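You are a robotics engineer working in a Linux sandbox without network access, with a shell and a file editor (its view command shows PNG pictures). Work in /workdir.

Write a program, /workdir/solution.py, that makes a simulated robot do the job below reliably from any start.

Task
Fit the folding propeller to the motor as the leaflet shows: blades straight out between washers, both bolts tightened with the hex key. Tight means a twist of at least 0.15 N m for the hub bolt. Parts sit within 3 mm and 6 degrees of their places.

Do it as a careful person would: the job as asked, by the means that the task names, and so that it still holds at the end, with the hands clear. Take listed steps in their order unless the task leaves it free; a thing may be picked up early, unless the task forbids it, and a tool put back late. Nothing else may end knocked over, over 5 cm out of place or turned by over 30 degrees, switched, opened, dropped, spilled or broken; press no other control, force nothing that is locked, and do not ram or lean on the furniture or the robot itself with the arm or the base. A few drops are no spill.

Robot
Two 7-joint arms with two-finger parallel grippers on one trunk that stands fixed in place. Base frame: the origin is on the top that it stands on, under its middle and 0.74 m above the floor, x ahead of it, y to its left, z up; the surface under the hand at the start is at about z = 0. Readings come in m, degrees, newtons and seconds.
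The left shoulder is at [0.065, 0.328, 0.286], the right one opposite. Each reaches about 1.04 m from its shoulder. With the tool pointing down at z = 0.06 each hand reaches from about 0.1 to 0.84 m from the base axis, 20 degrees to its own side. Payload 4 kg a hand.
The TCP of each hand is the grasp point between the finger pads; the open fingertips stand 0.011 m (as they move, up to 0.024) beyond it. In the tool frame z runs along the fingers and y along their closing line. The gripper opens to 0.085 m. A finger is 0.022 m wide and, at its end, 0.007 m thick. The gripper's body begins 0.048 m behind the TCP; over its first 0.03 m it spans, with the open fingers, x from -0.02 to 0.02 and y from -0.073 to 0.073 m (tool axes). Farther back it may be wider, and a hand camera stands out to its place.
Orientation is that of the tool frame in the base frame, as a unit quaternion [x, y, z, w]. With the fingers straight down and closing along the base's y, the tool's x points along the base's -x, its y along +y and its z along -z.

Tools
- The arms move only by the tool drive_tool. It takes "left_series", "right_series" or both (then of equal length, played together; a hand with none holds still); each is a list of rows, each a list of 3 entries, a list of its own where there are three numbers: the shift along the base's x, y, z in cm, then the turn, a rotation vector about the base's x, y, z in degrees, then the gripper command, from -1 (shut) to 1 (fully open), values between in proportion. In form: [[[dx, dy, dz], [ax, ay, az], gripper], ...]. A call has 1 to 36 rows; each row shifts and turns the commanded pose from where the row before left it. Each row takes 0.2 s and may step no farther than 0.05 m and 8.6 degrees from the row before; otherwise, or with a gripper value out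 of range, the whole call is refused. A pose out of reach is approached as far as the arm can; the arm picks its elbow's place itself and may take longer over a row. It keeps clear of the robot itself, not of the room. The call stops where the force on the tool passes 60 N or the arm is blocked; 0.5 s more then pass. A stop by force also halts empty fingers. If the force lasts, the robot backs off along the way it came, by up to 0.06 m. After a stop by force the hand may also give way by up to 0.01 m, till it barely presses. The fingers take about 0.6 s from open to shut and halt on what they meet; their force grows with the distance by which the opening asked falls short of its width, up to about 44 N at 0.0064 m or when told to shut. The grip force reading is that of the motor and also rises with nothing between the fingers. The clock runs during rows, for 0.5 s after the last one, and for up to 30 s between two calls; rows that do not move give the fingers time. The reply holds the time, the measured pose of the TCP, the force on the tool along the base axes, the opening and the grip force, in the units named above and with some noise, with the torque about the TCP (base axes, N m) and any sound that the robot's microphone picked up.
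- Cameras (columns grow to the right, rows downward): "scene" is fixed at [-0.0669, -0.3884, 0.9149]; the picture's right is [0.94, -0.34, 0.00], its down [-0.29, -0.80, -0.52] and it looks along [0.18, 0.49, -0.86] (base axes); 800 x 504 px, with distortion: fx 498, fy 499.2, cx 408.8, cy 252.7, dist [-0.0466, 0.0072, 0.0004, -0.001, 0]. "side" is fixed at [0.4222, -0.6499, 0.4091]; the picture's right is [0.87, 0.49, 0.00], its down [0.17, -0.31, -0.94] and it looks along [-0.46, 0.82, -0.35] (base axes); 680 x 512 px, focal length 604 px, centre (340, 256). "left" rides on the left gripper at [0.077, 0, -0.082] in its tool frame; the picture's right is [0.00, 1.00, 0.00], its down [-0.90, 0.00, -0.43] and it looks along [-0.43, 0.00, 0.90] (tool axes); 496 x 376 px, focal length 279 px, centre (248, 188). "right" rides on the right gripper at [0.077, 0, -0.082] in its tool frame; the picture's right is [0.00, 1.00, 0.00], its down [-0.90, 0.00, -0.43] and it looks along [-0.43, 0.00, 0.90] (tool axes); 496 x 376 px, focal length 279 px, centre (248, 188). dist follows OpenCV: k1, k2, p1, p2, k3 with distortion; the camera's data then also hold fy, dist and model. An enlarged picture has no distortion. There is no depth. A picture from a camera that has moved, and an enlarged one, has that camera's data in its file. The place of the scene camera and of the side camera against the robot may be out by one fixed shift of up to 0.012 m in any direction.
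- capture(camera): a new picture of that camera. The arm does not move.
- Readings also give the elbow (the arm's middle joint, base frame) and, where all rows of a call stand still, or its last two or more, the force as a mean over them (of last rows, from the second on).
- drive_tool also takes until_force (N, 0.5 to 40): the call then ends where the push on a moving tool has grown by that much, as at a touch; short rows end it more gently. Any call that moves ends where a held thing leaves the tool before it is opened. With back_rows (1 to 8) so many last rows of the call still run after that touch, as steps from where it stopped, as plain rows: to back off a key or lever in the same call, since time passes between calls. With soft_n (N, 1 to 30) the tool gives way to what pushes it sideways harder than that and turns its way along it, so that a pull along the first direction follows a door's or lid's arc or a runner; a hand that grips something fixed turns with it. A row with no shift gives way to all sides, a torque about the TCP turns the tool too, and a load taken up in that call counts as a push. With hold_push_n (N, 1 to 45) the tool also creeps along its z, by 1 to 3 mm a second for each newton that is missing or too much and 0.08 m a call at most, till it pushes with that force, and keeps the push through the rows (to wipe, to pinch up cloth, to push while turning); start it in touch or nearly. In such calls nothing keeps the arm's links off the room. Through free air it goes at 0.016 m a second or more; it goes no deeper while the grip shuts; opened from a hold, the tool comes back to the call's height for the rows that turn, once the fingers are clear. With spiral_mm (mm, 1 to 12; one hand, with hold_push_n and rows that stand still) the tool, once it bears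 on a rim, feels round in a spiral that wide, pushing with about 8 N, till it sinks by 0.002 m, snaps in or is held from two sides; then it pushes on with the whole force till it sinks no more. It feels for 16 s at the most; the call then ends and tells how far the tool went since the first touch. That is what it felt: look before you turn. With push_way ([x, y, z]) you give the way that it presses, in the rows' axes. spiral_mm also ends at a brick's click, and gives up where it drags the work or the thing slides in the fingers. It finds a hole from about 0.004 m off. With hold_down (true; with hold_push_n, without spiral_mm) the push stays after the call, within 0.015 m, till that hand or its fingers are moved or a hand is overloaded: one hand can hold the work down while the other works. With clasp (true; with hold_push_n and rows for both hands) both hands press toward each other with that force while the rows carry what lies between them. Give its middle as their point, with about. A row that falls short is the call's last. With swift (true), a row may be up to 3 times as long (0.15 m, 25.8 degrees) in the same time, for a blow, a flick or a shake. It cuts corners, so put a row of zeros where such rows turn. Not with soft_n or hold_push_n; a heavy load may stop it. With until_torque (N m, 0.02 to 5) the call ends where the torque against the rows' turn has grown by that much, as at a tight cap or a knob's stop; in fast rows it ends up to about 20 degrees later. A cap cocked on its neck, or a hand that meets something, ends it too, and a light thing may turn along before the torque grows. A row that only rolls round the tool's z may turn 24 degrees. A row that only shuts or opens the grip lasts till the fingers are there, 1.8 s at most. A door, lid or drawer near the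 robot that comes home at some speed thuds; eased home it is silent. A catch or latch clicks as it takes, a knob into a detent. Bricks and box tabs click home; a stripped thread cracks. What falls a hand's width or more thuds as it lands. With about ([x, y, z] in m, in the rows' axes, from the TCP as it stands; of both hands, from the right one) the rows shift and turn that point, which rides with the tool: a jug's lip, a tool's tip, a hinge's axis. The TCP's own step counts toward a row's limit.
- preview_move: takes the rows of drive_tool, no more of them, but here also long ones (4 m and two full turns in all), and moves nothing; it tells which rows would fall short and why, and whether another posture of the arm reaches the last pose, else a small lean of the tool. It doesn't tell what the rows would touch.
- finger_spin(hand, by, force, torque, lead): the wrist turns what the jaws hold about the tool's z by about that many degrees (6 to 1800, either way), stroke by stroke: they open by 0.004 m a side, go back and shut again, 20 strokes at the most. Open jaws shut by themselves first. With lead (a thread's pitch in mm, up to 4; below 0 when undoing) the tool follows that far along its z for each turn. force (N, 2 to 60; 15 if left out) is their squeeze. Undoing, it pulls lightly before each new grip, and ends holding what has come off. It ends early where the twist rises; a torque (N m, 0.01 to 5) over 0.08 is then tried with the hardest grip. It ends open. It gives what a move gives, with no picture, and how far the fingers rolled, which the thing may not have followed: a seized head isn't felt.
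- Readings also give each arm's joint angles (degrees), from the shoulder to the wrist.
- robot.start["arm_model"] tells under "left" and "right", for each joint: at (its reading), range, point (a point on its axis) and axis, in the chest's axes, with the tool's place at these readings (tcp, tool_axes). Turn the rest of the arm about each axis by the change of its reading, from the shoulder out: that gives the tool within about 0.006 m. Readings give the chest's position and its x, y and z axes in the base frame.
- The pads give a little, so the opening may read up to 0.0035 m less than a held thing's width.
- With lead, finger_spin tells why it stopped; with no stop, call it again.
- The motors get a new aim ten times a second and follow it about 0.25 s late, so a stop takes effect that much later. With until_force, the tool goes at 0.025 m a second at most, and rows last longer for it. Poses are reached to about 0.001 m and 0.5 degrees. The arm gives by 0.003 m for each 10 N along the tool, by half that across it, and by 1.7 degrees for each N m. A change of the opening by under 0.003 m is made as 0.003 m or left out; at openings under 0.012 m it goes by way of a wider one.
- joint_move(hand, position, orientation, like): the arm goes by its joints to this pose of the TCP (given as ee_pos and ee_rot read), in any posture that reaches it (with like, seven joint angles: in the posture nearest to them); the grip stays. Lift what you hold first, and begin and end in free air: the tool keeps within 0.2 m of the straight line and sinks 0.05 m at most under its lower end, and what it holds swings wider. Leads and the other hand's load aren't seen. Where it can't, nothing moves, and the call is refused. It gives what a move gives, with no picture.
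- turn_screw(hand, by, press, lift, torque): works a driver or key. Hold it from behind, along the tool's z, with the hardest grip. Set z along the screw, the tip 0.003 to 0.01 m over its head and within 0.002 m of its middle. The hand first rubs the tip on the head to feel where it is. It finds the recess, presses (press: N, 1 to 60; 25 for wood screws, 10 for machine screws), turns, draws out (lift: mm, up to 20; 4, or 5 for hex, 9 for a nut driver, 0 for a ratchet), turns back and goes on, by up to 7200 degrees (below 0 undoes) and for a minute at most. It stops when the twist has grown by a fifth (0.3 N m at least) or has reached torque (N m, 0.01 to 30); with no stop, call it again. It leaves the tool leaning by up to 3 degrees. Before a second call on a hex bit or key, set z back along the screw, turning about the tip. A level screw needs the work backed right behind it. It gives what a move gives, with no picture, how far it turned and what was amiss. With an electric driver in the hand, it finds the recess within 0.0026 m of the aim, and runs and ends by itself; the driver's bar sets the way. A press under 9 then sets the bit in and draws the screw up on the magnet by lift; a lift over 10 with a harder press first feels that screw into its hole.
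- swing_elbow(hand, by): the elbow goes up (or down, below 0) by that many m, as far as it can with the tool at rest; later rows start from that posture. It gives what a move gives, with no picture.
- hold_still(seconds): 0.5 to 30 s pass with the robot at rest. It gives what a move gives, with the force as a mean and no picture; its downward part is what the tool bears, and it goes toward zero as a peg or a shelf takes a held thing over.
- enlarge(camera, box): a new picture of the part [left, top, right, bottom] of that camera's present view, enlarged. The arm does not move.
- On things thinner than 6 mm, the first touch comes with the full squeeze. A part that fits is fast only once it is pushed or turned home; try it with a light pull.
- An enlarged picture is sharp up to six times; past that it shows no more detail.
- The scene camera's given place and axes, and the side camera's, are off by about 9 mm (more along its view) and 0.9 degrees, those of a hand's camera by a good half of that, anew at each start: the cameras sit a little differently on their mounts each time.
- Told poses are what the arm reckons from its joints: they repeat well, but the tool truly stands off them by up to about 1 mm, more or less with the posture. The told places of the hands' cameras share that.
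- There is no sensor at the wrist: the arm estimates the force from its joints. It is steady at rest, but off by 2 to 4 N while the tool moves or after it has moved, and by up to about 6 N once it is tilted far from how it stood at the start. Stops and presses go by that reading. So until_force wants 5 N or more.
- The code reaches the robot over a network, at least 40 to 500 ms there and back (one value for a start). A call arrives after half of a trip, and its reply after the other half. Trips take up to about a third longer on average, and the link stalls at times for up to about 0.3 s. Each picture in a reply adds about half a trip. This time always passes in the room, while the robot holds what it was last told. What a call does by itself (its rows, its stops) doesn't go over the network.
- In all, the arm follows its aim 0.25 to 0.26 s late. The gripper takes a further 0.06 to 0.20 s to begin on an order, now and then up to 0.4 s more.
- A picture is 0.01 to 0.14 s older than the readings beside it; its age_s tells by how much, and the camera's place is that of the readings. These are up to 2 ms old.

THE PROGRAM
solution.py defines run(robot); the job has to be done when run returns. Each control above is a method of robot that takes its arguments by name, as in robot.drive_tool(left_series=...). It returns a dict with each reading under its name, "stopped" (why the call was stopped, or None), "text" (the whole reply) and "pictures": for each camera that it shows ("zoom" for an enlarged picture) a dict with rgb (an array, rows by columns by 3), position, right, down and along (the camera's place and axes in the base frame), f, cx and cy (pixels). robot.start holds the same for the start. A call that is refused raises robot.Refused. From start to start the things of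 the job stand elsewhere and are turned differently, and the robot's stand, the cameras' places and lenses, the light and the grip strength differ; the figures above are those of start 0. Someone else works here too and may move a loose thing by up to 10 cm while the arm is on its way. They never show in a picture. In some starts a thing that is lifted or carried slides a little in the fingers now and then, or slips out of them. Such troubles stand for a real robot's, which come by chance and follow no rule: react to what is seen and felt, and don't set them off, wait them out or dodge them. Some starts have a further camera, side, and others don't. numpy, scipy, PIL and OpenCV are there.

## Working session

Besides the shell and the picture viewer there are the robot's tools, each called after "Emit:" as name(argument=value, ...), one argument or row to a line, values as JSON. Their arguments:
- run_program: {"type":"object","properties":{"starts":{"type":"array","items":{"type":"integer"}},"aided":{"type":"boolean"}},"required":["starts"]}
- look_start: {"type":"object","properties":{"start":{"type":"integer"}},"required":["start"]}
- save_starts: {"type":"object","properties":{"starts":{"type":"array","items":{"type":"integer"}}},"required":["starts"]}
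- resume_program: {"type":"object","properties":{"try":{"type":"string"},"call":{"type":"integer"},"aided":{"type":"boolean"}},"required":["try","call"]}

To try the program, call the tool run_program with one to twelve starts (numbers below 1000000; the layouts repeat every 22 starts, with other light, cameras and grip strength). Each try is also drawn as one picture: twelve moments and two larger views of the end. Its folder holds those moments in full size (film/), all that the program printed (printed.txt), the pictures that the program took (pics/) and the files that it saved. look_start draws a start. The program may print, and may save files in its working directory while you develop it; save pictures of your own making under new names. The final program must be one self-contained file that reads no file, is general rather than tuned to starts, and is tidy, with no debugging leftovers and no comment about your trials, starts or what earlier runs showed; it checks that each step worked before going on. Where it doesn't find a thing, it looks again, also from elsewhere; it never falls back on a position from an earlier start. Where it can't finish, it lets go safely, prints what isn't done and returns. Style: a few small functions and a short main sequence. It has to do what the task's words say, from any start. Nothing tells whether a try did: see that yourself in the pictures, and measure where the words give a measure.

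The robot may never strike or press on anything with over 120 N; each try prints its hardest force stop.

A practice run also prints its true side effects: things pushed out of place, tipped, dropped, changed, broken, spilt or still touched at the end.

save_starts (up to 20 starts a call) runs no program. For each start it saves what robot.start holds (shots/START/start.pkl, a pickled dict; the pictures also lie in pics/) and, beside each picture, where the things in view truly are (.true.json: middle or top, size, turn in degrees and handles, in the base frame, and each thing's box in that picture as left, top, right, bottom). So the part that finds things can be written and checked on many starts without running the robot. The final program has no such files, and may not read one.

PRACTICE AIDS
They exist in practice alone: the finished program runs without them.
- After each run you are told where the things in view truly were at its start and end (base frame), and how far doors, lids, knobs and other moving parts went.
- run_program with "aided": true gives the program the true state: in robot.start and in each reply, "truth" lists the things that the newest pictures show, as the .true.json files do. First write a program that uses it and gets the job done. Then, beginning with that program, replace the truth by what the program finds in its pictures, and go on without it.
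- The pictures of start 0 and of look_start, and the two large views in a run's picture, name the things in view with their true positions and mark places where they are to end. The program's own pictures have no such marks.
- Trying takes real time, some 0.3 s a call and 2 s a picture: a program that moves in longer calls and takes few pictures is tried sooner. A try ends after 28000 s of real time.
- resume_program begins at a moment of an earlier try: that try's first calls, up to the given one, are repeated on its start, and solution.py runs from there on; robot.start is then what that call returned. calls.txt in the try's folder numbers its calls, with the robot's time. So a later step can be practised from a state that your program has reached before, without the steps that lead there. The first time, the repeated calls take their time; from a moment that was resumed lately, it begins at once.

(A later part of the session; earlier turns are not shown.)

Emit:
run_program(
  starts=[21,157,156,20],
  aided=true,
)

```text
start 21: the program ran to its end; ended at 1623 s after 713 calls; force stops 0; side effects: fp key on the floor; picture: runs/081_start21/film.png
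truly, at the start (base frame, m): propeller blade middle [0.136, -0.533, 0.007], turned 160.0 degrees; nylon washer middle [0.245, 0.075, 0.016], turned 90.0 degrees; nylon washer middle [0.198, 0.075, 0.016], turned 90.0 degrees; propeller blade middle [0.086, -0.687, 0.007], turned 178.0 degrees; nylon washer middle [0.245, 0.125, 0.016], turned 90.0 degrees; nylon washer middle [0.198, 0.125, 0.016], turned 90.0 degrees; clamp plate middle [0.288, -0.21, 0.004], turned -119.0 degrees; hub bolt middle [0.155, 0.075, 0.015], turned 90.0 degrees; hub bolt middle [0.143, 0.12, 0.012], turned -45.0 degrees
truly, at the end (base frame, m): propeller blade middle [0.145, -0.386, 0.061], turned -90.0 degrees; nylon washer middle [0.145, -0.223, 0.053], turned -55.0 degrees; nylon washer middle [0.145, -0.278, 0.053], turned 120.0 degrees; propeller blade middle [0.146, -0.113, 0.061], turned 90.0 degrees; nylon washer middle [0.145, -0.223, 0.066], turned -120.0 degrees; nylon washer middle [0.144, -0.277, 0.066], turned 141.0 degrees; clamp plate middle [0.145, -0.25, 0.071], turned -90.0 degrees; hub bolt middle [0.145, -0.223, 0.078], turned 113.0 degrees; hub bolt middle [0.145, -0.277, 0.078], turned 15.0 degrees
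Trying again: the bolt has moved.
Trying again: the bolt has moved.
Trying again: the bolt has moved.
Trying again: the bolt has moved.
Trying again: the bolt has moved.
Stopped: a hex key is nowhere to be seen. Not done: put the key in its tube, tighten a bolt, tighten a bolt.
calls 713 time 1623.3 cpu 88

start 157: the program ran to its end; ended at 2148 s after 1033 calls; force stops 0; side effects: none; picture: runs/081_start157/film.png
truly, at the start (base frame, m): propeller blade middle [0.262, 0.03, 0.007], turned -13.0 degrees; nylon washer middle [0.055, -0.575, 0.016], turned -90.0 degrees; nylon washer middle [0.102, -0.575, 0.016], turned -90.0 degrees; propeller blade middle [0.245, 0.218, 0.007], turned 47.0 degrees; nylon washer middle [0.055, -0.625, 0.016], turned -90.0 degrees; nylon washer middle [0.102, -0.625, 0.016], turned -90.0 degrees; clamp plate middle [0.056, -0.119, 0.004], turned -58.0 degrees; hub bolt middle [0.145, -0.575, 0.015], turned -90.0 degrees; hub bolt middle [0.164, -0.625, 0.012], turned -15.0 degrees; t-handle hex key middle [0.205, -0.6, 0.066], turned -90.0 degrees; leaflet middle [0.431, -0.37, 0.133], turned -78.0 degrees; washer carton middle [0.545, 0.255, 0.035], turned -86.0 degrees
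truly, at the end (base frame, m): propeller blade middle [0.155, -0.387, 0.061], turned -90.0 degrees; nylon washer middle [0.155, -0.223, 0.053], turned 60.0 degrees; nylon washer middle [0.155, -0.277, 0.053], turned 42.0 degrees; propeller blade middle [0.155, -0.113, 0.061], turned 90.0 degrees; nylon washer middle [0.155, -0.223, 0.065], turned 71.0 degrees; nylon washer middle [0.155, -0.277, 0.065], turned 30.0 degrees; clamp plate middle [0.155, -0.25, 0.07], turned 90.0 degrees; hub bolt middle [0.155, -0.223, 0.072], turned 14.0 degrees; hub bolt middle [0.155, -0.277, 0.072], turned -163.0 degrees; t-handle hex key middle [0.206, -0.6, 0.066], turned -90.0 degrees
calls 1033 time 2148.0 cpu 146

start 156: the program crashed; ended at 2383 s after 1100 calls; force stops 0; side effects: fp key is still touched; picture: runs/081_start156/film.png
truly, at the start (base frame, m): propeller blade middle [0.226, 0.511, 0.007], turned -34.0 degrees; nylon washer middle [0.055, -0.075, 0.016], turned -90.0 degrees; nylon washer middle [0.122, -0.071, 0.012], turned -87.0 degrees; propeller blade middle [0.135, 0.707, 0.007], turned 24.0 degrees; nylon washer middle [0.055, -0.125, 0.016], turned -90.0 degrees; nylon washer middle [0.102, -0.125, 0.016], turned -90.0 degrees; clamp plate middle [0.032, 0.178, 0.004], turned 147.0 degrees; hub bolt middle [0.168, -0.077, 0.012], turned 68.0 degrees; hub bolt middle [0.145, -0.125, 0.015], turned -90.0 degrees; leaflet middle [0.39, 0.186, 0.133], turned -94.0 degrees; t-handle hex key middle [0.205, -0.1, 0.066], turned -90.0 degrees; tape measure middle [0.52, -0.27, 0.033], turned -107.0 degrees
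truly, at the end (base frame, m): propeller blade middle [0.155, 0.386, 0.061], turned 90.0 degrees; nylon washer middle [0.155, 0.277, 0.053], turned -60.0 degrees; nylon washer middle [0.155, 0.224, 0.065], turned 15.0 degrees; propeller blade middle [0.155, 0.114, 0.061], turned -90.0 degrees; nylon washer middle [0.155, 0.277, 0.065], turned 120.0 degrees; nylon washer middle [0.155, 0.223, 0.053], turned 103.0 degrees; clamp plate middle [0.155, 0.25, 0.07], turned 90.0 degrees; hub bolt middle [0.155, 0.277, 0.078], turned 150.0 degrees; hub bolt middle [0.155, 0.223, 0.072], turned -3.0 degrees; t-handle hex key middle [0.155, 0.277, 0.148], turned -180.0 degrees; leaflet middle [0.39, 0.186, 0.133], turned -94.0 degrees
Trying again: the washer has moved.
Trying again: dev cap.
Stopped: dev cap. Not done: put the key in its tube, tighten a bolt.
Traceback (most recent call last):
  File "solution.py", line 4, in run
    r=dbg.Counting(robot); sol.run(r); print('calls',r.n,'time',r.t,'cpu %.0f'%time.process_time())
                           ~~~~~~~^^^
  File "/workdir/dev/sol.py", line 2109, in run
    clear_away(room)
    ~~~~~~~~~~^^^^^^
  File "/workdir/dev/dbg.py", line 47, in g
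    try: r=f(*a,**k)
           ~^^^^^^^^
  File "/workdir/dev/sol.py", line 2093, in clear_away
    let_go(arm)
    ~~~~~~^^^^^
  File "/workdir/dev/sol.py", line 1757, in let_go
    arm.move(at(z=-height) @ arm.tool, stride=20, until_force=7)
    ~~~~~~~~^^^^^^^^^^^^^^^^^^^^^^^^^^^^^^^^^^^^^^^^^^^^^^^^^^^^
  File "/workdir/dev/sol.py", line 694, in move
    return self.drive([step / count] * count, **options)
           ~~~~~~~~~~^^^^^^^^^^^^^^^^^^^^^^^^^^^^^^^^^^^
  File "/workdir/dev/sol.py", line 688, in drive
    return self.call("drive_tool", path, **{f"{self.side}_series": rows}, **options)
           ~~~~~~~~~^^^^^^^^^^^^^^^^^^^^^^^^^^^^^^^^^^^^^^^^^^^^^^^^^^^^^^^^^^^^^^^^
  File "/workdir/dev/sol.py", line 666, in call
    reply = getattr(self.robot, control)(**arguments)
  File "/workdir/dev/dbg.py", line 101, in g
    if s.n>CAP[0]: raise SystemError('dev cap')
                   ^^^^^^^^^^^^^^^^^^^^^^^^^^^^
SystemError: dev cap

start 20: the program ran to its end; ended at 1230 s after 576 calls; force stops 0; side effects: none; picture: runs/081_start20/film.png
truly, at the start (base frame, m): propeller blade middle [0.214, -0.547, 0.007], turned 168.0 degrees; nylon washer middle [0.245, 0.075, 0.016], turned 90.0 degrees; nylon washer middle [0.198, 0.075, 0.016], turned 90.0 degrees; propeller blade middle [0.242, -0.754, 0.007], turned -120.0 degrees; nylon washer middle [0.245, 0.125, 0.016], turned 90.0 degrees; nylon washer middle [0.198, 0.125, 0.016], turned 90.0 degrees; clamp plate middle [0.242, -0.42, 0.004], turned -53.0 degrees; hub bolt middle [0.155, 0.075, 0.015], turned 90.0 degrees; hub bolt middle [0.155, 0.125, 0.015], turned 90.0 degrees
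truly, at the end (base frame, m): propeller blade middle [0.145, -0.387, 0.061], turned -90.0 degrees; nylon washer middle [0.145, -0.224, 0.053], turned -57.0 degrees; nylon washer middle [0.145, -0.277, 0.053], turned 120.0 degrees; propeller blade middle [0.145, -0.114, 0.061], turned 90.0 degrees; nylon washer middle [0.145, -0.223, 0.066], turned -120.0 degrees; nylon washer middle [0.145, -0.277, 0.066], turned 120.0 degrees; clamp plate middle [0.145, -0.25, 0.071], turned 90.0 degrees; hub bolt middle [0.145, -0.223, 0.078], turned -103.0 degrees; hub bolt middle [0.145, -0.277, 0.077], turned 114.0 degrees
Trying again: neither arm can bring a hex key to its place.
Trying again: neither arm can bring a hex key to its place.
Trying again: neither arm can bring a hex key to its place.
Trying again: neither arm can bring a hex key to its place.
Trying again: neither arm can bring a hex key to its place.
Trying again: neither arm can bring a hex key to its place.
Trying again: neither arm can bring a hex key to its place.
Trying again: neither arm can bring a hex key to its place.
Trying again: neither arm can bring a hex key to its place.
Trying again: neither arm can bring a hex key to its place.
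Trying again: neither arm can bring a hex key to its place.
Trying again: neither arm can bring a hex key to its place.
Trying again: neither arm can bring a hex key to its place.
Trying again: neither arm can bring a hex key to its place.
Trying again: neither arm can bring a hex key to its place.
Trying again: neither arm can bring a hex key to its place.
Trying again: neither arm can bring a hex key to its place.
Trying again: neither arm can bring a hex key to its place.
Trying again: neither arm can bring a hex key to its place.
Trying again: neither arm can bring a hex key to its place.
Stopped: it does not work to put the key in its tube. Not done: put the key in its tube, tighten a bolt, tighten a bolt.
calls 576 time 1229.8 cpu 55
```

```bash
cd /workdir; cat /tmp/map112.txt; for s in 21 20 156 157; do echo "== $s"; awk '/DROP in socket/{p=1} p' runs/081_start$s/trace.txt | grep -v "feel\|off \[\|turn \|STEP.*put the key" | cut -c1-170 | head -34; done
```

```text
      -60  -30    0   30   60   90  120  150  180  210  240  270  300  330  360  390  420  450  480
  20    #    #    #    #    #    .    .    .    .    .    .    0    #    #    #    0    .    .    .
  50    #    #    #    #    0    .    .    .    .    .    .    #    #    #    #    #    .    .    .
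  70    #    0    X    0    .    .    .    .    .    .    0    #    #    #    #    #    .    .    .
  88    #    0    0    .    .    .    .    .    .    .    #   40    #    #    #    0    0    .    .
 110    #    .    0   12    .    .    .    .    .    #    #    #    #    #    #    0    0    0    .
 130    #    0   12   40    #    #    0    0    0    #    #    #    #    X    X   25    #    0    0
 155    #    0    0    X    #    #    0    0    0    #    #    #    #   25   12   25    #    #    0
 180    #    .    0    0    #    #    0    0    0    #    #    #    #    0    0    0    #    #    0
 200    .    0    .    .    .    .    .    .    .    #    #    #    .    .    .    .    .    0    .
 225    .    .    .    .    .    .    .    .    .    .    .    .    .    .    .    .    .    .    .
== 21
[548] DROP in socket
[548] !! in tighten : a hex key is lost
[549] search hex key [ 145. -222.  178.]
[555]    #112 fallen hex key q0.82 2 [ 144. -223.   84.] slant 0.9 TRUE-seen [-0.1 -0.2 -1. ] yaw -0.3 tilt 0.0
[565]    #113 round hex key 5 face True slant 0 TRUE-seen [-0.1 -0.2  0. ] yaw -0.2 tilt 0.0
[565] found [ 145. -223.  178.] slant 0 TRUE-seen [-0.1 -0.2  0. ] yaw -0.2 tilt 0.0
[565]  inspect
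[568]    #114 look_down_on clamp plate q0.87 n145 [ 0.2  0.3  0.1 -0.  -0.  -0.1] TRUE-seen [-0.2 -0.2  0.7] yaw 0.1 tilt 0.0
[571]    #115 look_down_on blade q0.97 n229 [ 0.2  0.3 -0.  -0.   0.   0. ] TRUE-seen [-0.6  0.7  1.1] yaw 0.4 tilt 0.0
[574]    #116 look_down_on blade q0.94 n222 [-0.5 -1.2 -0.   0.  -0.   0. ] TRUE-seen [ 0.3 -1.   1.1] yaw -0.1 tilt 0.0
[574]  inspected [1, 2, 3, 4, 5, 6, 7, 8, 9]
[574]  pick hex key l m-9.0 t-15 yaw-38 at [ 145. -223.   83.] w 18 30.0
[579]    #117 look_again hex key q0.91 n136 [ 0.2 -0.  -0.   0.  -0.   0.2] TRUE-seen [-0.3 -0.2  0. ] yaw -0.4 tilt 0.0
[584]    gap 18.0
[584]  set l m-9.5 t-15 yaw90 at [ 95. 100.   5.]
[588]    #118 line_up bores q0.90 n39 [ 0.2  0.8  0.   0.  -0.  -0. ] 
[590]    #119 check_key_hold held key q0.97 n155 [-0.6  1.2 -0.4  0.2  0.2  0.1] TRUE-seen [-0.5 -1.4  0.8] yaw -0.7 tilt 0.0
[596]    #120 look_again hex key q0.79 n136 [-0.1 -1.2 -0.1  0.  -0.  -0.3] TRUE-seen [-0.4 -0.8  0.2] yaw -0.2 tilt 0.0
[596] STEP 20 tighten a bolt 10 t 1338 cpu 78
[596]  pick hex key l m-11.4 t-25 yaw89 at [ 95. 100.   5.] w 18 30.0
[598]    #121 look_again hex key q0.73 n138 [ 0.   0.2  0.   0.   0.  -0. ] TRUE-seen [-0.5 -1.   0.2] yaw -0.2 tilt 0.0
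[603]    gap 18.0
[608]    aside 20
[610]    #122 line_up clamp plate q0.96 n111 [-0.  -1.  -0.   0.   0.   0.1] TRUE-seen [-0.2  0.8  0.7] yaw -0.0 tilt 0.0
[612]    #123 check_key_hold held key q0.97 n163 [ 0.3 -0.5  0.  -0.2 -0.2  0. ] TRUE-seen [-0.5  0.5  1. ] yaw -0.0 tilt 0.0
[620]    #124 find_head bolt head q1.00 n64 [ 0.2  0.7  0.  -0.  -0.   0. ] 
[620]  tighten 120 [ 145.5 -223.1] floor 74.3 top 87.6
[631] TEXT heard: thud, thud
[632] TEXT heard: thud, thud, thud
[632] DROP in socket
[632] !! in tighten : a hex key is lost
[633] search hex key [ 145. -222.  181.]
[709] !! in search : a hex key is nowhere to be seen
== 20
[329] DROP in socket
[329] !! in tighten : a hex key is lost
[330] search hex key [ 144. -277.  179.]
[337]    #58 fallen hex key q0.49 2 [ 196. -278.   95.] slant 30.2 TRUE-seen [-20.5   0.7  -3. ] yaw 1.7 tilt 0.0
[339]    #59 fallen hex key q0.62 3 [ 147. -310.   87.] slant 16.8 TRUE-seen [-0.8 15.4 -0.7] yaw -0.3 tilt 0.0
[355]    #60 round hex key 5 face True slant 0 TRUE-seen [-0.1  0.4  0.2] yaw -0.1 tilt 0.0
[355] found [ 145. -277.  179.] slant 0 TRUE-seen [-0.1  0.4  0.2] yaw -0.1 tilt 0.0
[355]  inspect
[358]    #61 look_down_on clamp plate q0.84 n117 [ 0.1  0.9 -0.   0.  -0.   0.1] TRUE-seen [ 0.4 -0.1  0.2] yaw -0.1 tilt 0.0
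[363]    #62 look_down_on blade q0.97 n226 [ 0.4 -0.1 -0.1 -0.   0.   0.2] TRUE-seen [-0.4  1.6  0.3] yaw 0.2 tilt 0.0
[368]    #63 look_down_on blade q0.96 n226 [ 1.1  0.6 -0.1  0.  -0.   0.1] TRUE-seen [-0.1 -1.9  0.4] yaw -0.1 tilt 0.0
[368]  inspected [1, 2, 3, 4, 5, 6, 7, 8, 9]
[368]  pick hex key l m-9.7 t-15 yaw-173 at [ 145. -278.   84.] w 18 30.0
[376]    #64 look_again hex key q0.91 n115 [-0.2 -0.1 -0.1 -0.  -0.  -0. ] TRUE-seen [0.1 0.6 0.3] yaw -0.1 tilt 0.0
[381]    gap 18.0
[381]  set l m-9.8 t-15 yaw90 at [ 95. 100.   5.]
[385]    #65 line_up bores q0.95 n42 [-0.1 -0.6 -0.  -0.  -0.  -0. ] 
[387]    #66 check_key_hold held key q0.97 n158 [ 0.4  1.  -0.9 -0.  -0.1  0.1] TRUE-seen [ 0.5 -0.2 -0. ] yaw -0.1 tilt 0.0
[393]    #67 look_again hex key q0.82 n135 [-0.2 -0.9 -0.1  0.   0.   0.1] TRUE-seen [0.2 0.4 0. ] yaw -0.1 tilt 0.0
[393] STEP 12 tighten a bolt 10 t 796 cpu 34
[393]  pick hex key l m-10.6 t-25 yaw90 at [95. 99.  5.] w 18 30.0
[395]    #68 look_again hex key q0.75 n138 [-0.1  0.4 -0.1  0.   0.   0. ] TRUE-seen [0.3 0.  0.1] yaw -0.1 tilt 0.0
[400]    gap 18.0
[406]    aside 40
[408]    #69 line_up clamp plate q0.97 n125 [-0.2 -0.9 -0.   0.   0.  -0.1] TRUE-seen [0.6 0.7 0.2] yaw -0.0 tilt 0.0
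[410]    #70 check_key_hold held key q0.96 n166 [ 0.  -0.5 -0.5  0.1 -0.   0.5] TRUE-seen [-0.  1.  1.] yaw -0.6 tilt 0.0
[418]    #71 find_head bolt head q0.99 n67 [ 0.1  0.6  0.  -0.   0.  -0. ] 
[418]  tighten 60 [ 144.5 -277.2] floor 74.8 top 88.4
[428] DROP in socket
[428] !! in tighten : a hex key is lost
[429] search hex key [ 145. -277.  179.]
[436]    #72 fallen hex key q0.70 2 [  95. -341.  104.] slant 34.1 TRUE-seen [ 30.6  31.4 -10.6] yaw -0.1 tilt 4.0
[456]    #73 round hex key 5 face True slant 16 TRUE-seen [29.8  0.1 -3.5] yaw -2.5 tilt 4.0
[456] found [ 121. -283.  181.] slant 16 TRUE-seen [29.8  0.1 -3.5] yaw -2.5 tilt 4.0
== 156
[428] DROP in socket
[428] !! in tighten : a hex key is lost
[429] search hex key [156. 223. 178.]
[437]    #87 fallen hex key q0.56 2 [156. 223.  66.] slant 9.3 TRUE-seen [-0.1 -0.3 17.4] yaw -0.2 tilt 9.0
[439]    #88 fallen hex key q0.51 3 [161. 223.  63.] slant 13.8 TRUE-seen [-0.6 -0.1 22. ] yaw -1.4 tilt 9.0
[441]    #89 fallen hex key q0.52 3 [158. 223.  72.] slant 8.5 TRUE-seen [-3.2 -0.5 11.8] yaw -0.4 tilt 9.0
[443]    #90 fallen hex key q0.55 3 [120. 220.  83.] slant 9.1 TRUE-seen [16.3  1.2  0.8] yaw -3.0 tilt 9.0
[462]    #92 round hex key 5 face True slant 9 TRUE-seen [ 0.1 -0.5 17. ] yaw 0.2 tilt 9.0
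[462] found [140. 223. 161.] slant 9 TRUE-seen [ 0.1 -0.5 17. ] yaw 0.2 tilt 9.0
[462]  inspect
[464]    #93 look_down_on clamp plate q0.83 n173 [-0.   1.1 -0.1 -0.   0.   0.3] TRUE-seen [ 0.4 -0.5  0.2] yaw -0.3 tilt 0.0
[466]    #94 look_down_on blade q0.95 n225 [-1.8  0.9 -0.   0.  -0.   0.1] TRUE-seen [ 0.8 -1.1  0.5] yaw -0.2 tilt 0.0
[468]    #95 look_down_on blade q0.97 n227 [-0.   1.4 -0.1 -0.   0.   0.2] TRUE-seen [0.1 1.  0.7] yaw 0.1 tilt 0.0
[468]  inspected [1, 2, 3, 4, 5, 6, 7, 8, 9]
[468]  pick hex key r m-9.3 t-10 yaw119 at [156. 223.  67.] w 18 30.0
[477]    #96 look_again hex key q0.51 n138 [-1.   6.2  0.3  0.6 -0.6  0.1] TRUE-seen [ 1.7 -6.1 16.8] yaw 0.1 tilt 9.0
[477] !! in pick : a hex key is lost
[477] search hex key [140. 223. 161.]
[483]    #97 fallen hex key q0.34 2 [183. 221.  72.] slant 22.7 TRUE-seen [-13.1   0.2  15.7] yaw -1.0 tilt 9.0
[488]    #99 fallen hex key q0.21 3 [117. 128. 114.] slant 48.6 TRUE-seen [ 15.5  50.  -10.2] yaw -14.6 tilt 9.0
[490]    #100 fallen hex key q0.37 3 [150. 184.  87.] slant 20.4 TRUE-seen [ 2.4 17.2  0.3] yaw 6.9 tilt 9.0
[502]    #102 fallen hex key q0.48 3 [198. 214.  98.] slant 30.9 TRUE-seen [-20.7   5.8  -6.3] yaw 5.1 tilt 9.0
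[502]    #102 fallen hex key q0.35 3 [104. 349.  73.] slant 80.4 TRUE-seen [ 26.3 -68.6  61. ] yaw -46.9 tilt 9.0
[526]    #106 fallen hex key q0.41 3 [182. 237.  54.] slant 56.8 TRUE-seen [ 8.9  8.1 56.7] yaw -18.4 tilt 9.0
[534]    #108 fallen hex key q0.82 3 [139. 215.  83.] slant 3.8 TRUE-seen [ 8.   3.6 -0.2] yaw -0.0 tilt 9.0
[545]    #109 round hex key 5 face True slant 9 TRUE-seen [ 0.2 -0.8 -1.1] yaw -0.0 tilt 9.0
[545] found [140. 222. 179.] slant 9 TRUE-seen [ 0.2 -0.8 -1.1] yaw -0.0 tilt 9.0
[545]  inspect
[547]    #110 look_down_on clamp plate q0.91 n172 [ 0.1  0.  -0.1 -0.   0.  -0.1] TRUE-seen [ 0.3 -0.5  0.3] yaw -0.2 tilt 0.0
[549]    #111 look_down_on blade q0.95 n226 [ 0.2  0.2 -0.   0.  -0.   0. ] TRUE-seen [ 0.5 -1.3  0.5] yaw -0.2 tilt 0.0
[551]    #112 look_down_on blade q0.95 n226 [-0.6 -0.2 -0.1 -0.   0.  -0.1] TRUE-seen [0.6 1.2 0.7] yaw 0.2 tilt 0.0
[551]  inspected [1, 2, 3, 4, 5, 6, 7, 8, 9]
[551]  pick hex key r m-10.5 t-4 yaw120 at [156. 224.  85.] w 18 30.0
[560]    #113 look_again hex key q0.89 n136 [ 1.4 -1.5  0.3 -0.1 -0.2 -0. ] TRUE-seen [-1.   0.7 -1.4] yaw 0.0 tilt 9.0
== 157
[478] DROP in socket
[478] !! in tighten : a hex key is lost
[479] search hex key [ 155. -223.  178.]
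[485]    #89 fallen hex key q0.88 2 [ 155. -222.   83.] slant 0.7 TRUE-seen [-0.8 -0.6 -0.3] yaw -0.2 tilt 0.0
[495]    #90 round hex key 5 face True slant 1 TRUE-seen [-1.7 -0.6 -0. ] yaw -0.1 tilt 0.0
[495] found [ 156. -222.  178.] slant 1 TRUE-seen [-1.7 -0.6 -0. ] yaw -0.1 tilt 0.0
[495]  inspect
[498]    #91 look_down_on blade q0.93 n229 [-0.2  0.3 -0.  -0.   0.   0.1] TRUE-seen [-1.2  1.   0.3] yaw 0.1 tilt 0.0
[502]    #92 look_down_on blade q0.97 n224 [-0.3  0.  -0.   0.  -0.   0.1] TRUE-seen [-1.1 -1.4  0.7] yaw 0.2 tilt 0.0
[502]  inspected [1, 2, 3, 4, 5, 6, 7, 8, 9]
[502]  pick hex key r m-12.0 t-16 yaw-53 at [ 158. -222.   83.] w 18 30.0
[505]    #93 look_again hex key q0.91 n135 [-2.1  0.3  1.   0.1  0.6  0.1] TRUE-seen [-0.3 -0.7 -1.1] yaw -0.3 tilt 0.0
[510]    gap 17.9
[510]  set r m-9.4 t-15 yaw90 at [ 205. -601.    5.]
[516]    #94 line_up bores q0.97 n38 [ 0.9  1.5 -0.  -0.   0.  -0. ] 
[518]    #95 check_key_hold held key q1.00 n140 [ 0.2  4.7 -6.5  2.2  0.1 -0.3] TRUE-seen [-0.1  0.2 -1.1] yaw 0.0 tilt 2.0
[524]    #96 look_again hex key q0.77 n134 [-0.5  3.3 -0.1 -0.   0.   0.5] TRUE-seen [-0.2 -1.7  0.2] yaw -0.5 tilt 3.0
[524] STEP 15 tighten a bolt 10 t 1071 cpu 78
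[524]  pick hex key r m-11.4 t-15 yaw91 at [ 205. -596.    5.] w 18 30.0
[526]    #97 look_again hex key q0.77 n137 [ 0.1  1.5 -0.1 -0.  -0.   0.2] TRUE-seen [-0.4 -3.1  0.2] yaw -0.7 tilt 3.0
[531]    gap 17.9
[537]    #98 line_up clamp plate q0.99 n106 [-0.   0.3  0.   0.  -0.  -0.1] TRUE-seen [-0.8  0.4  0.3] yaw -0.4 tilt 0.0
[539]    #99 check_key_hold held key q0.98 n163 [-6.4  6.  -1.9  2.8  3.   0.1] TRUE-seen [-0.9 -0.1  0.1] yaw -0.0 tilt 5.0
[547]    #100 find_head bolt head q1.00 n60 [-0.6 -0.1  0.  -0.  -0.   0. ] 
[547]  tighten 180 [ 155.4 -223.4] floor 74.7 top 87.9
[557] DROP in socket
[557] !! in tighten : a hex key is lost
[558] search hex key [ 155. -223.  178.]
[564]    #101 fallen hex key q0.56 2 [ 185. -221.   85.] slant 14.9 TRUE-seen [-14.6  -0.7  -0.6] yaw -0.6 tilt 0.0
[566]    #102 fallen hex key q0.34 3 [ 112. -190.   92.] slant 28.7 TRUE-seen [ 19.8 -15.1  -3. ] yaw 9.5 tilt 0.0
[568]    #103 fallen hex key q0.31 3 [  45. -234.  126.] slant 63.4 TRUE-seen [ 55.5   4.4 -10.2] yaw 13.9 tilt 0.0
[571]    #104 fallen hex key q0.49 3 [ 120. -263.   96.] slant 28.7 TRUE-seen [15.4 18.8 -6.5] yaw 0.9 tilt 0.0
[593]    #106 round hex key 5 face True slant 5 TRUE-seen [-5.8 -0.1 -0. ] yaw -0.7 tilt 0.0
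[593] found [ 158. -223.  177.] slant 5 TRUE-seen [-5.8 -0.1 -0. ] yaw -0.7 tilt 0.0
```

```bash
cd /workdir; grep -n "fit a bolt" runs/081_start21/trace.txt | head -1; awk '/fit a bolt/{p=1} p' runs/081_start21/trace.txt | grep -v "feel\|off \[\|turn \|look_down_on\|inspect" | cut -c1-150 | head -70; echo; python3 dev/dr.py '081_start15*' | cut -c1-160 | head -60
```

```text
92:[203] STEP 7 fit a bolt 8 t 449 cpu 19
[203] STEP 7 fit a bolt 8 t 449 cpu 19
[203]  pick bolt l m-1.4 t25 yaw-75 at [155.  75.   5.] w 13 25.0
[207]    #45 look_again bolt q0.94 n122 [ 0.1  0.4 -0.1 -0.  -0.   0. ] TRUE-seen [-0.3 -0.3  0.3] yaw 89.7 tilt 0.0
[213]    gap 11.5
[213]  set l m-0.7 t25 yaw105 at [ 146. -223.   68.]
[219]    #46 line_up clamp plate q0.88 n137 [-0.7  0.5 -0.   0.   0.  -0.1] TRUE-seen [ 0.1 -0.5  0.1] yaw 0.1 tilt 0.0
[220]    #47 check_hold bolt q0.90 n67 [ 0.  -0.3  0.  -0.1 -0.1 -0. ] TRUE-seen [ 0.7 -0.8  0.5] yaw -30.0 tilt 0.0
[226]    #48 look_again bolt q1.00 n122 [ 0.3 -0.3  0.2 -0.  -0.  -0. ] TRUE-seen [-0.2 -0.3 -0. ] yaw -29.9 tilt 0.0
[226] STEP 8 fit a bolt 9 t 496 cpu 20
[226]  pick bolt l m-3.1 t41 yaw-46 at [149. 113.   8.] w 13 23.0
[230]    #49 look_again bolt q0.50 n152 [ 0.6 -1.   0.   0.   0.  -0.2] TRUE-seen [-0.2  0.9  1.3] yaw 1.0 tilt 90.0
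[230]    #50 stray bolt 0.98 f1177 [149. 113.  11.] slant 90 head 135 TRUE-seen [0.5 0.1 0.6] yaw 3.7 tilt 90.0
[230] !! in pick : the bolt has moved
[241] STEP 9 fit a bolt 9 t 544 cpu 27
[241]  pick bolt r m-4.1 t25 yaw45 at [149. 113.  11.] w 20.0 30.0
[251]    #54 look_again bolt q0.92 n89 [-0.   0.2  0.   0.   0.   0.3] TRUE-seen [ 0.6 -0.1  0.6] yaw -0.9 tilt 90.0
[251]    #55 stray bolt 1.00 f1310 [150. 113.  11.] slant 90 head 135 TRUE-seen [ 0.6 -0.1  0.6] yaw -2.9 tilt 90.0
[256]    gap 20.2
[256]  set r m-2.9 t10 yaw-174 at [200. 250.   6.]
[266]    #56 look_again bolt q0.94 n96 [-0.   0.3 -0.1 -0.  -0.  -0.1] TRUE-seen [ 0.1  0.1 -0.4] yaw 2.9 tilt 89.0
[266]    #57 stray bolt 0.78 f1292 [200. 250.   6.] slant 90 head -81 TRUE-seen [-0.2  0.1 -0.5] yaw -88.8 tilt 89.0
[275] STEP 10 fit a bolt 9 t 633 cpu 33
[275]  pick bolt r m-5.3 t-35 yaw99 at [200. 250.   6.] w 13 23
[281]    #61 look_again bolt q0.83 n138 [-0.2  0.6 -0.1  0.   0.  -3.5] TRUE-seen [ 0.6 -0.5 -0.4] yaw -87.0 tilt 89.0
[281]    #62 stray bolt 0.86 f987 [200. 249.   3.] slant 75 head -84 TRUE-seen [0.4 0.6 0.2] yaw -87.4 tilt 89.0
[281] !! in pick : the bolt has moved
[297] STEP 11 fit a bolt 9 t 684 cpu 36
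[297]  pick bolt r m-9.2 t-20 yaw96 at [200. 249.   3.] w 13 23
[309]    #66 look_again bolt q0.67 n137 [-0.1  0.3 -0.  -0.   0.  -0.2] TRUE-seen [0.6 0.3 0.2] yaw -87.2 tilt 89.0
[309]    #67 stray bolt 0.86 f1091 [200. 250.   6.] slant 90 head -86 TRUE-seen [ 0.4  0.1 -0.5] yaw -81.7 tilt 89.0
[309] !! in pick : the bolt has moved
[327] STEP 12 fit a bolt 9 t 759 cpu 38
[327]  pick bolt r m-3.1 t25 yaw-86 at [200. 250.   6.] w 13 23.0
[338]    #71 look_again bolt q0.74 n95 [-0.6  0.4 -0.  -0.  -0.   2.2] TRUE-seen [ 0.7 -0.4 -0.5] yaw -81.6 tilt 89.0
[338]    #72 stray bolt 0.71 f1124 [200. 249.   3.] slant 74 head -85 TRUE-seen [0.4 0.3 0.2] yaw -85.8 tilt 89.0
[338] !! in pick : the bolt has moved
[355] STEP 13 fit a bolt 9 t 820 cpu 43
[355]  pick bolt r m-13.8 t-19 yaw95 at [200. 249.   3.] w 13 23
[369]    #76 look_again bolt q0.50 n136 [-0.2  0.9  0.   0.   0.   0.5] TRUE-seen [ 0.5 -0.5  0.2] yaw -86.3 tilt 89.0
[369]    #77 stray bolt 0.88 f1088 [200. 249.   6.] slant 90 head -85 TRUE-seen [ 0.4  0.9 -0.5] yaw -85.4 tilt 89.0
[369] !! in pick : the bolt has moved
[384] STEP 14 fit a bolt 9 t 885 cpu 47
[384]  drag bolt right [201. 237.   6.] [23. 55.  0.] tilt 0
[401] !! in fit_part : a bolt is lost
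[401] search bolt [224. 292.   0.]
[405]    #81 stray bolt 0.95 f490 [201. 252.   3.] slant 75 head -77 TRUE-seen [ 0.1 -0.5  0.2] yaw -74.1 tilt 74.0
[406]    #82 stray bolt 0.92 f1378 [200. 252.   3.] slant 75 head -76 TRUE-seen [ 0.2 -0.5  0.2] yaw -75.1 tilt 74.0
[406] found [203. 241.   6.] slant 75 TRUE-seen [ 0.2 -0.5  0.2] yaw -75.1 tilt 74.0
[416] STEP 15 fit a bolt 9 t 969 cpu 56
[416]  pick bolt r m-4.5 t-0 yaw-76 at [200. 252.   3.] w 13 23.0
[422]    #86 look_again bolt q0.81 n95 [ 0.3  0.1 -0.  -0.  -0.   0.5] TRUE-seen [-0.1 -0.6  0.2] yaw -75.6 tilt 74.0
[422]    #87 stray bolt 0.89 f1091 [201. 252.   3.] slant 74 head -75 TRUE-seen [-0.1 -0.6  0.2] yaw -75.6 tilt 74.0
[427]    gap 13.0
[427]  set r m-4.8 t15 yaw-28 at [225. 312.   6.]
[434]    #88 look_again bolt q0.75 n92 [ 0.2  1.  -0.   0.  -0.  -0.5] TRUE-seen [ 0.8 -0.2 -0.5] yaw -23.4 tilt 89.0
[434]    #89 stray bolt 0.86 f1103 [225. 313.   6.] slant 90 head -29 TRUE-seen [ 0.8 -0.2 -0.5] yaw 81.2 tilt 89.0
[444] STEP 16 fit a bolt 9 t 1032 cpu 62
[444]  pick bolt r m-5.4 t-35 yaw151 at [225. 313.   6.] w 13 23
[449]    #93 look_again bolt q0.90 n141 [ 0.4  0.  -0.1  0.   0.  -0. ] TRUE-seen [ 0.4 -0.2 -0.4] yaw 82.9 tilt 89.0
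[449]    #94 stray bolt 1.00 f994 [226. 313.   6.] slant 90 head -29 TRUE-seen [ 0.4 -0.2 -0.4] yaw -9.5 tilt 89.0
[454]    gap 13.0
[454]  set r m-4.8 t55 yaw0 at [154. 125.   6.]
[464]    #95 line_up bores q0.97 n35 [ 1.   0.3  0.   0.  -0.  -0. ] 
[465]    #96 check_hold bolt q0.78 n93 [ 0.5 -0.5 -0.  -0.1  0.1  0. ] TRUE-seen [-0.3 -0.7 -0.2] yaw -44.1 tilt 1.0
[471]    #97 look_again bolt q0.80 n123 [ 0.2 -0.1 -0.1  0.  -0.  -0. ] TRUE-seen [ 0.4 -0.   0.3] yaw -43.0 tilt 0.0
[486] STEP 17 fit a bolt 9 t 1123 cpu 64
[486]  pick bolt l m-1.9 t25 yaw-60 at [156. 125.   5.] w 13 25.0
[490]    #101 look_again bolt q0.88 n121 [ 0.2  0.4 -0.1  0.  -0.   0. ] TRUE-seen [ 0.2 -0.4  0.4] yaw -43.0 tilt 0.0
[496]    gap 11.5
[496]  set l m-2.3 t25 yaw-15 at [ 145. -277.   67.]

== 081_start156

131 S4 p !travel F[142 652 6]0° p 
215 S6 p !pick(the washer has moved) p 
291 S9 p p p 
399 S10 p DROP F[140 223 161]9°(off 17 true 9°) p !pick F[140 222 179]9° p p F DROP F[156 239 177]10° p p DROP F[152 222 176]2° p p F p f p F p
SystemError: dev cap
== 081_start157

87 S3 p !set_down F[151 -371 62]6° swing 
178 S4 p !pick F[176 226 6]0° p 
341 S9 p !travel(the right arm finds no free way) !set_down F[172 -643 11]75° p p 
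447 S10 p DROP F[156 -222 178]1° p p DROP F[158 -223 177]5°(off 6 true 0°) p p !pick F[206 -598 101]3° p F p DROP F[156 -222 176]0° p p !pick F[206 -600 101]0° 
calls 1033 time 2148.0 cpu 146
```

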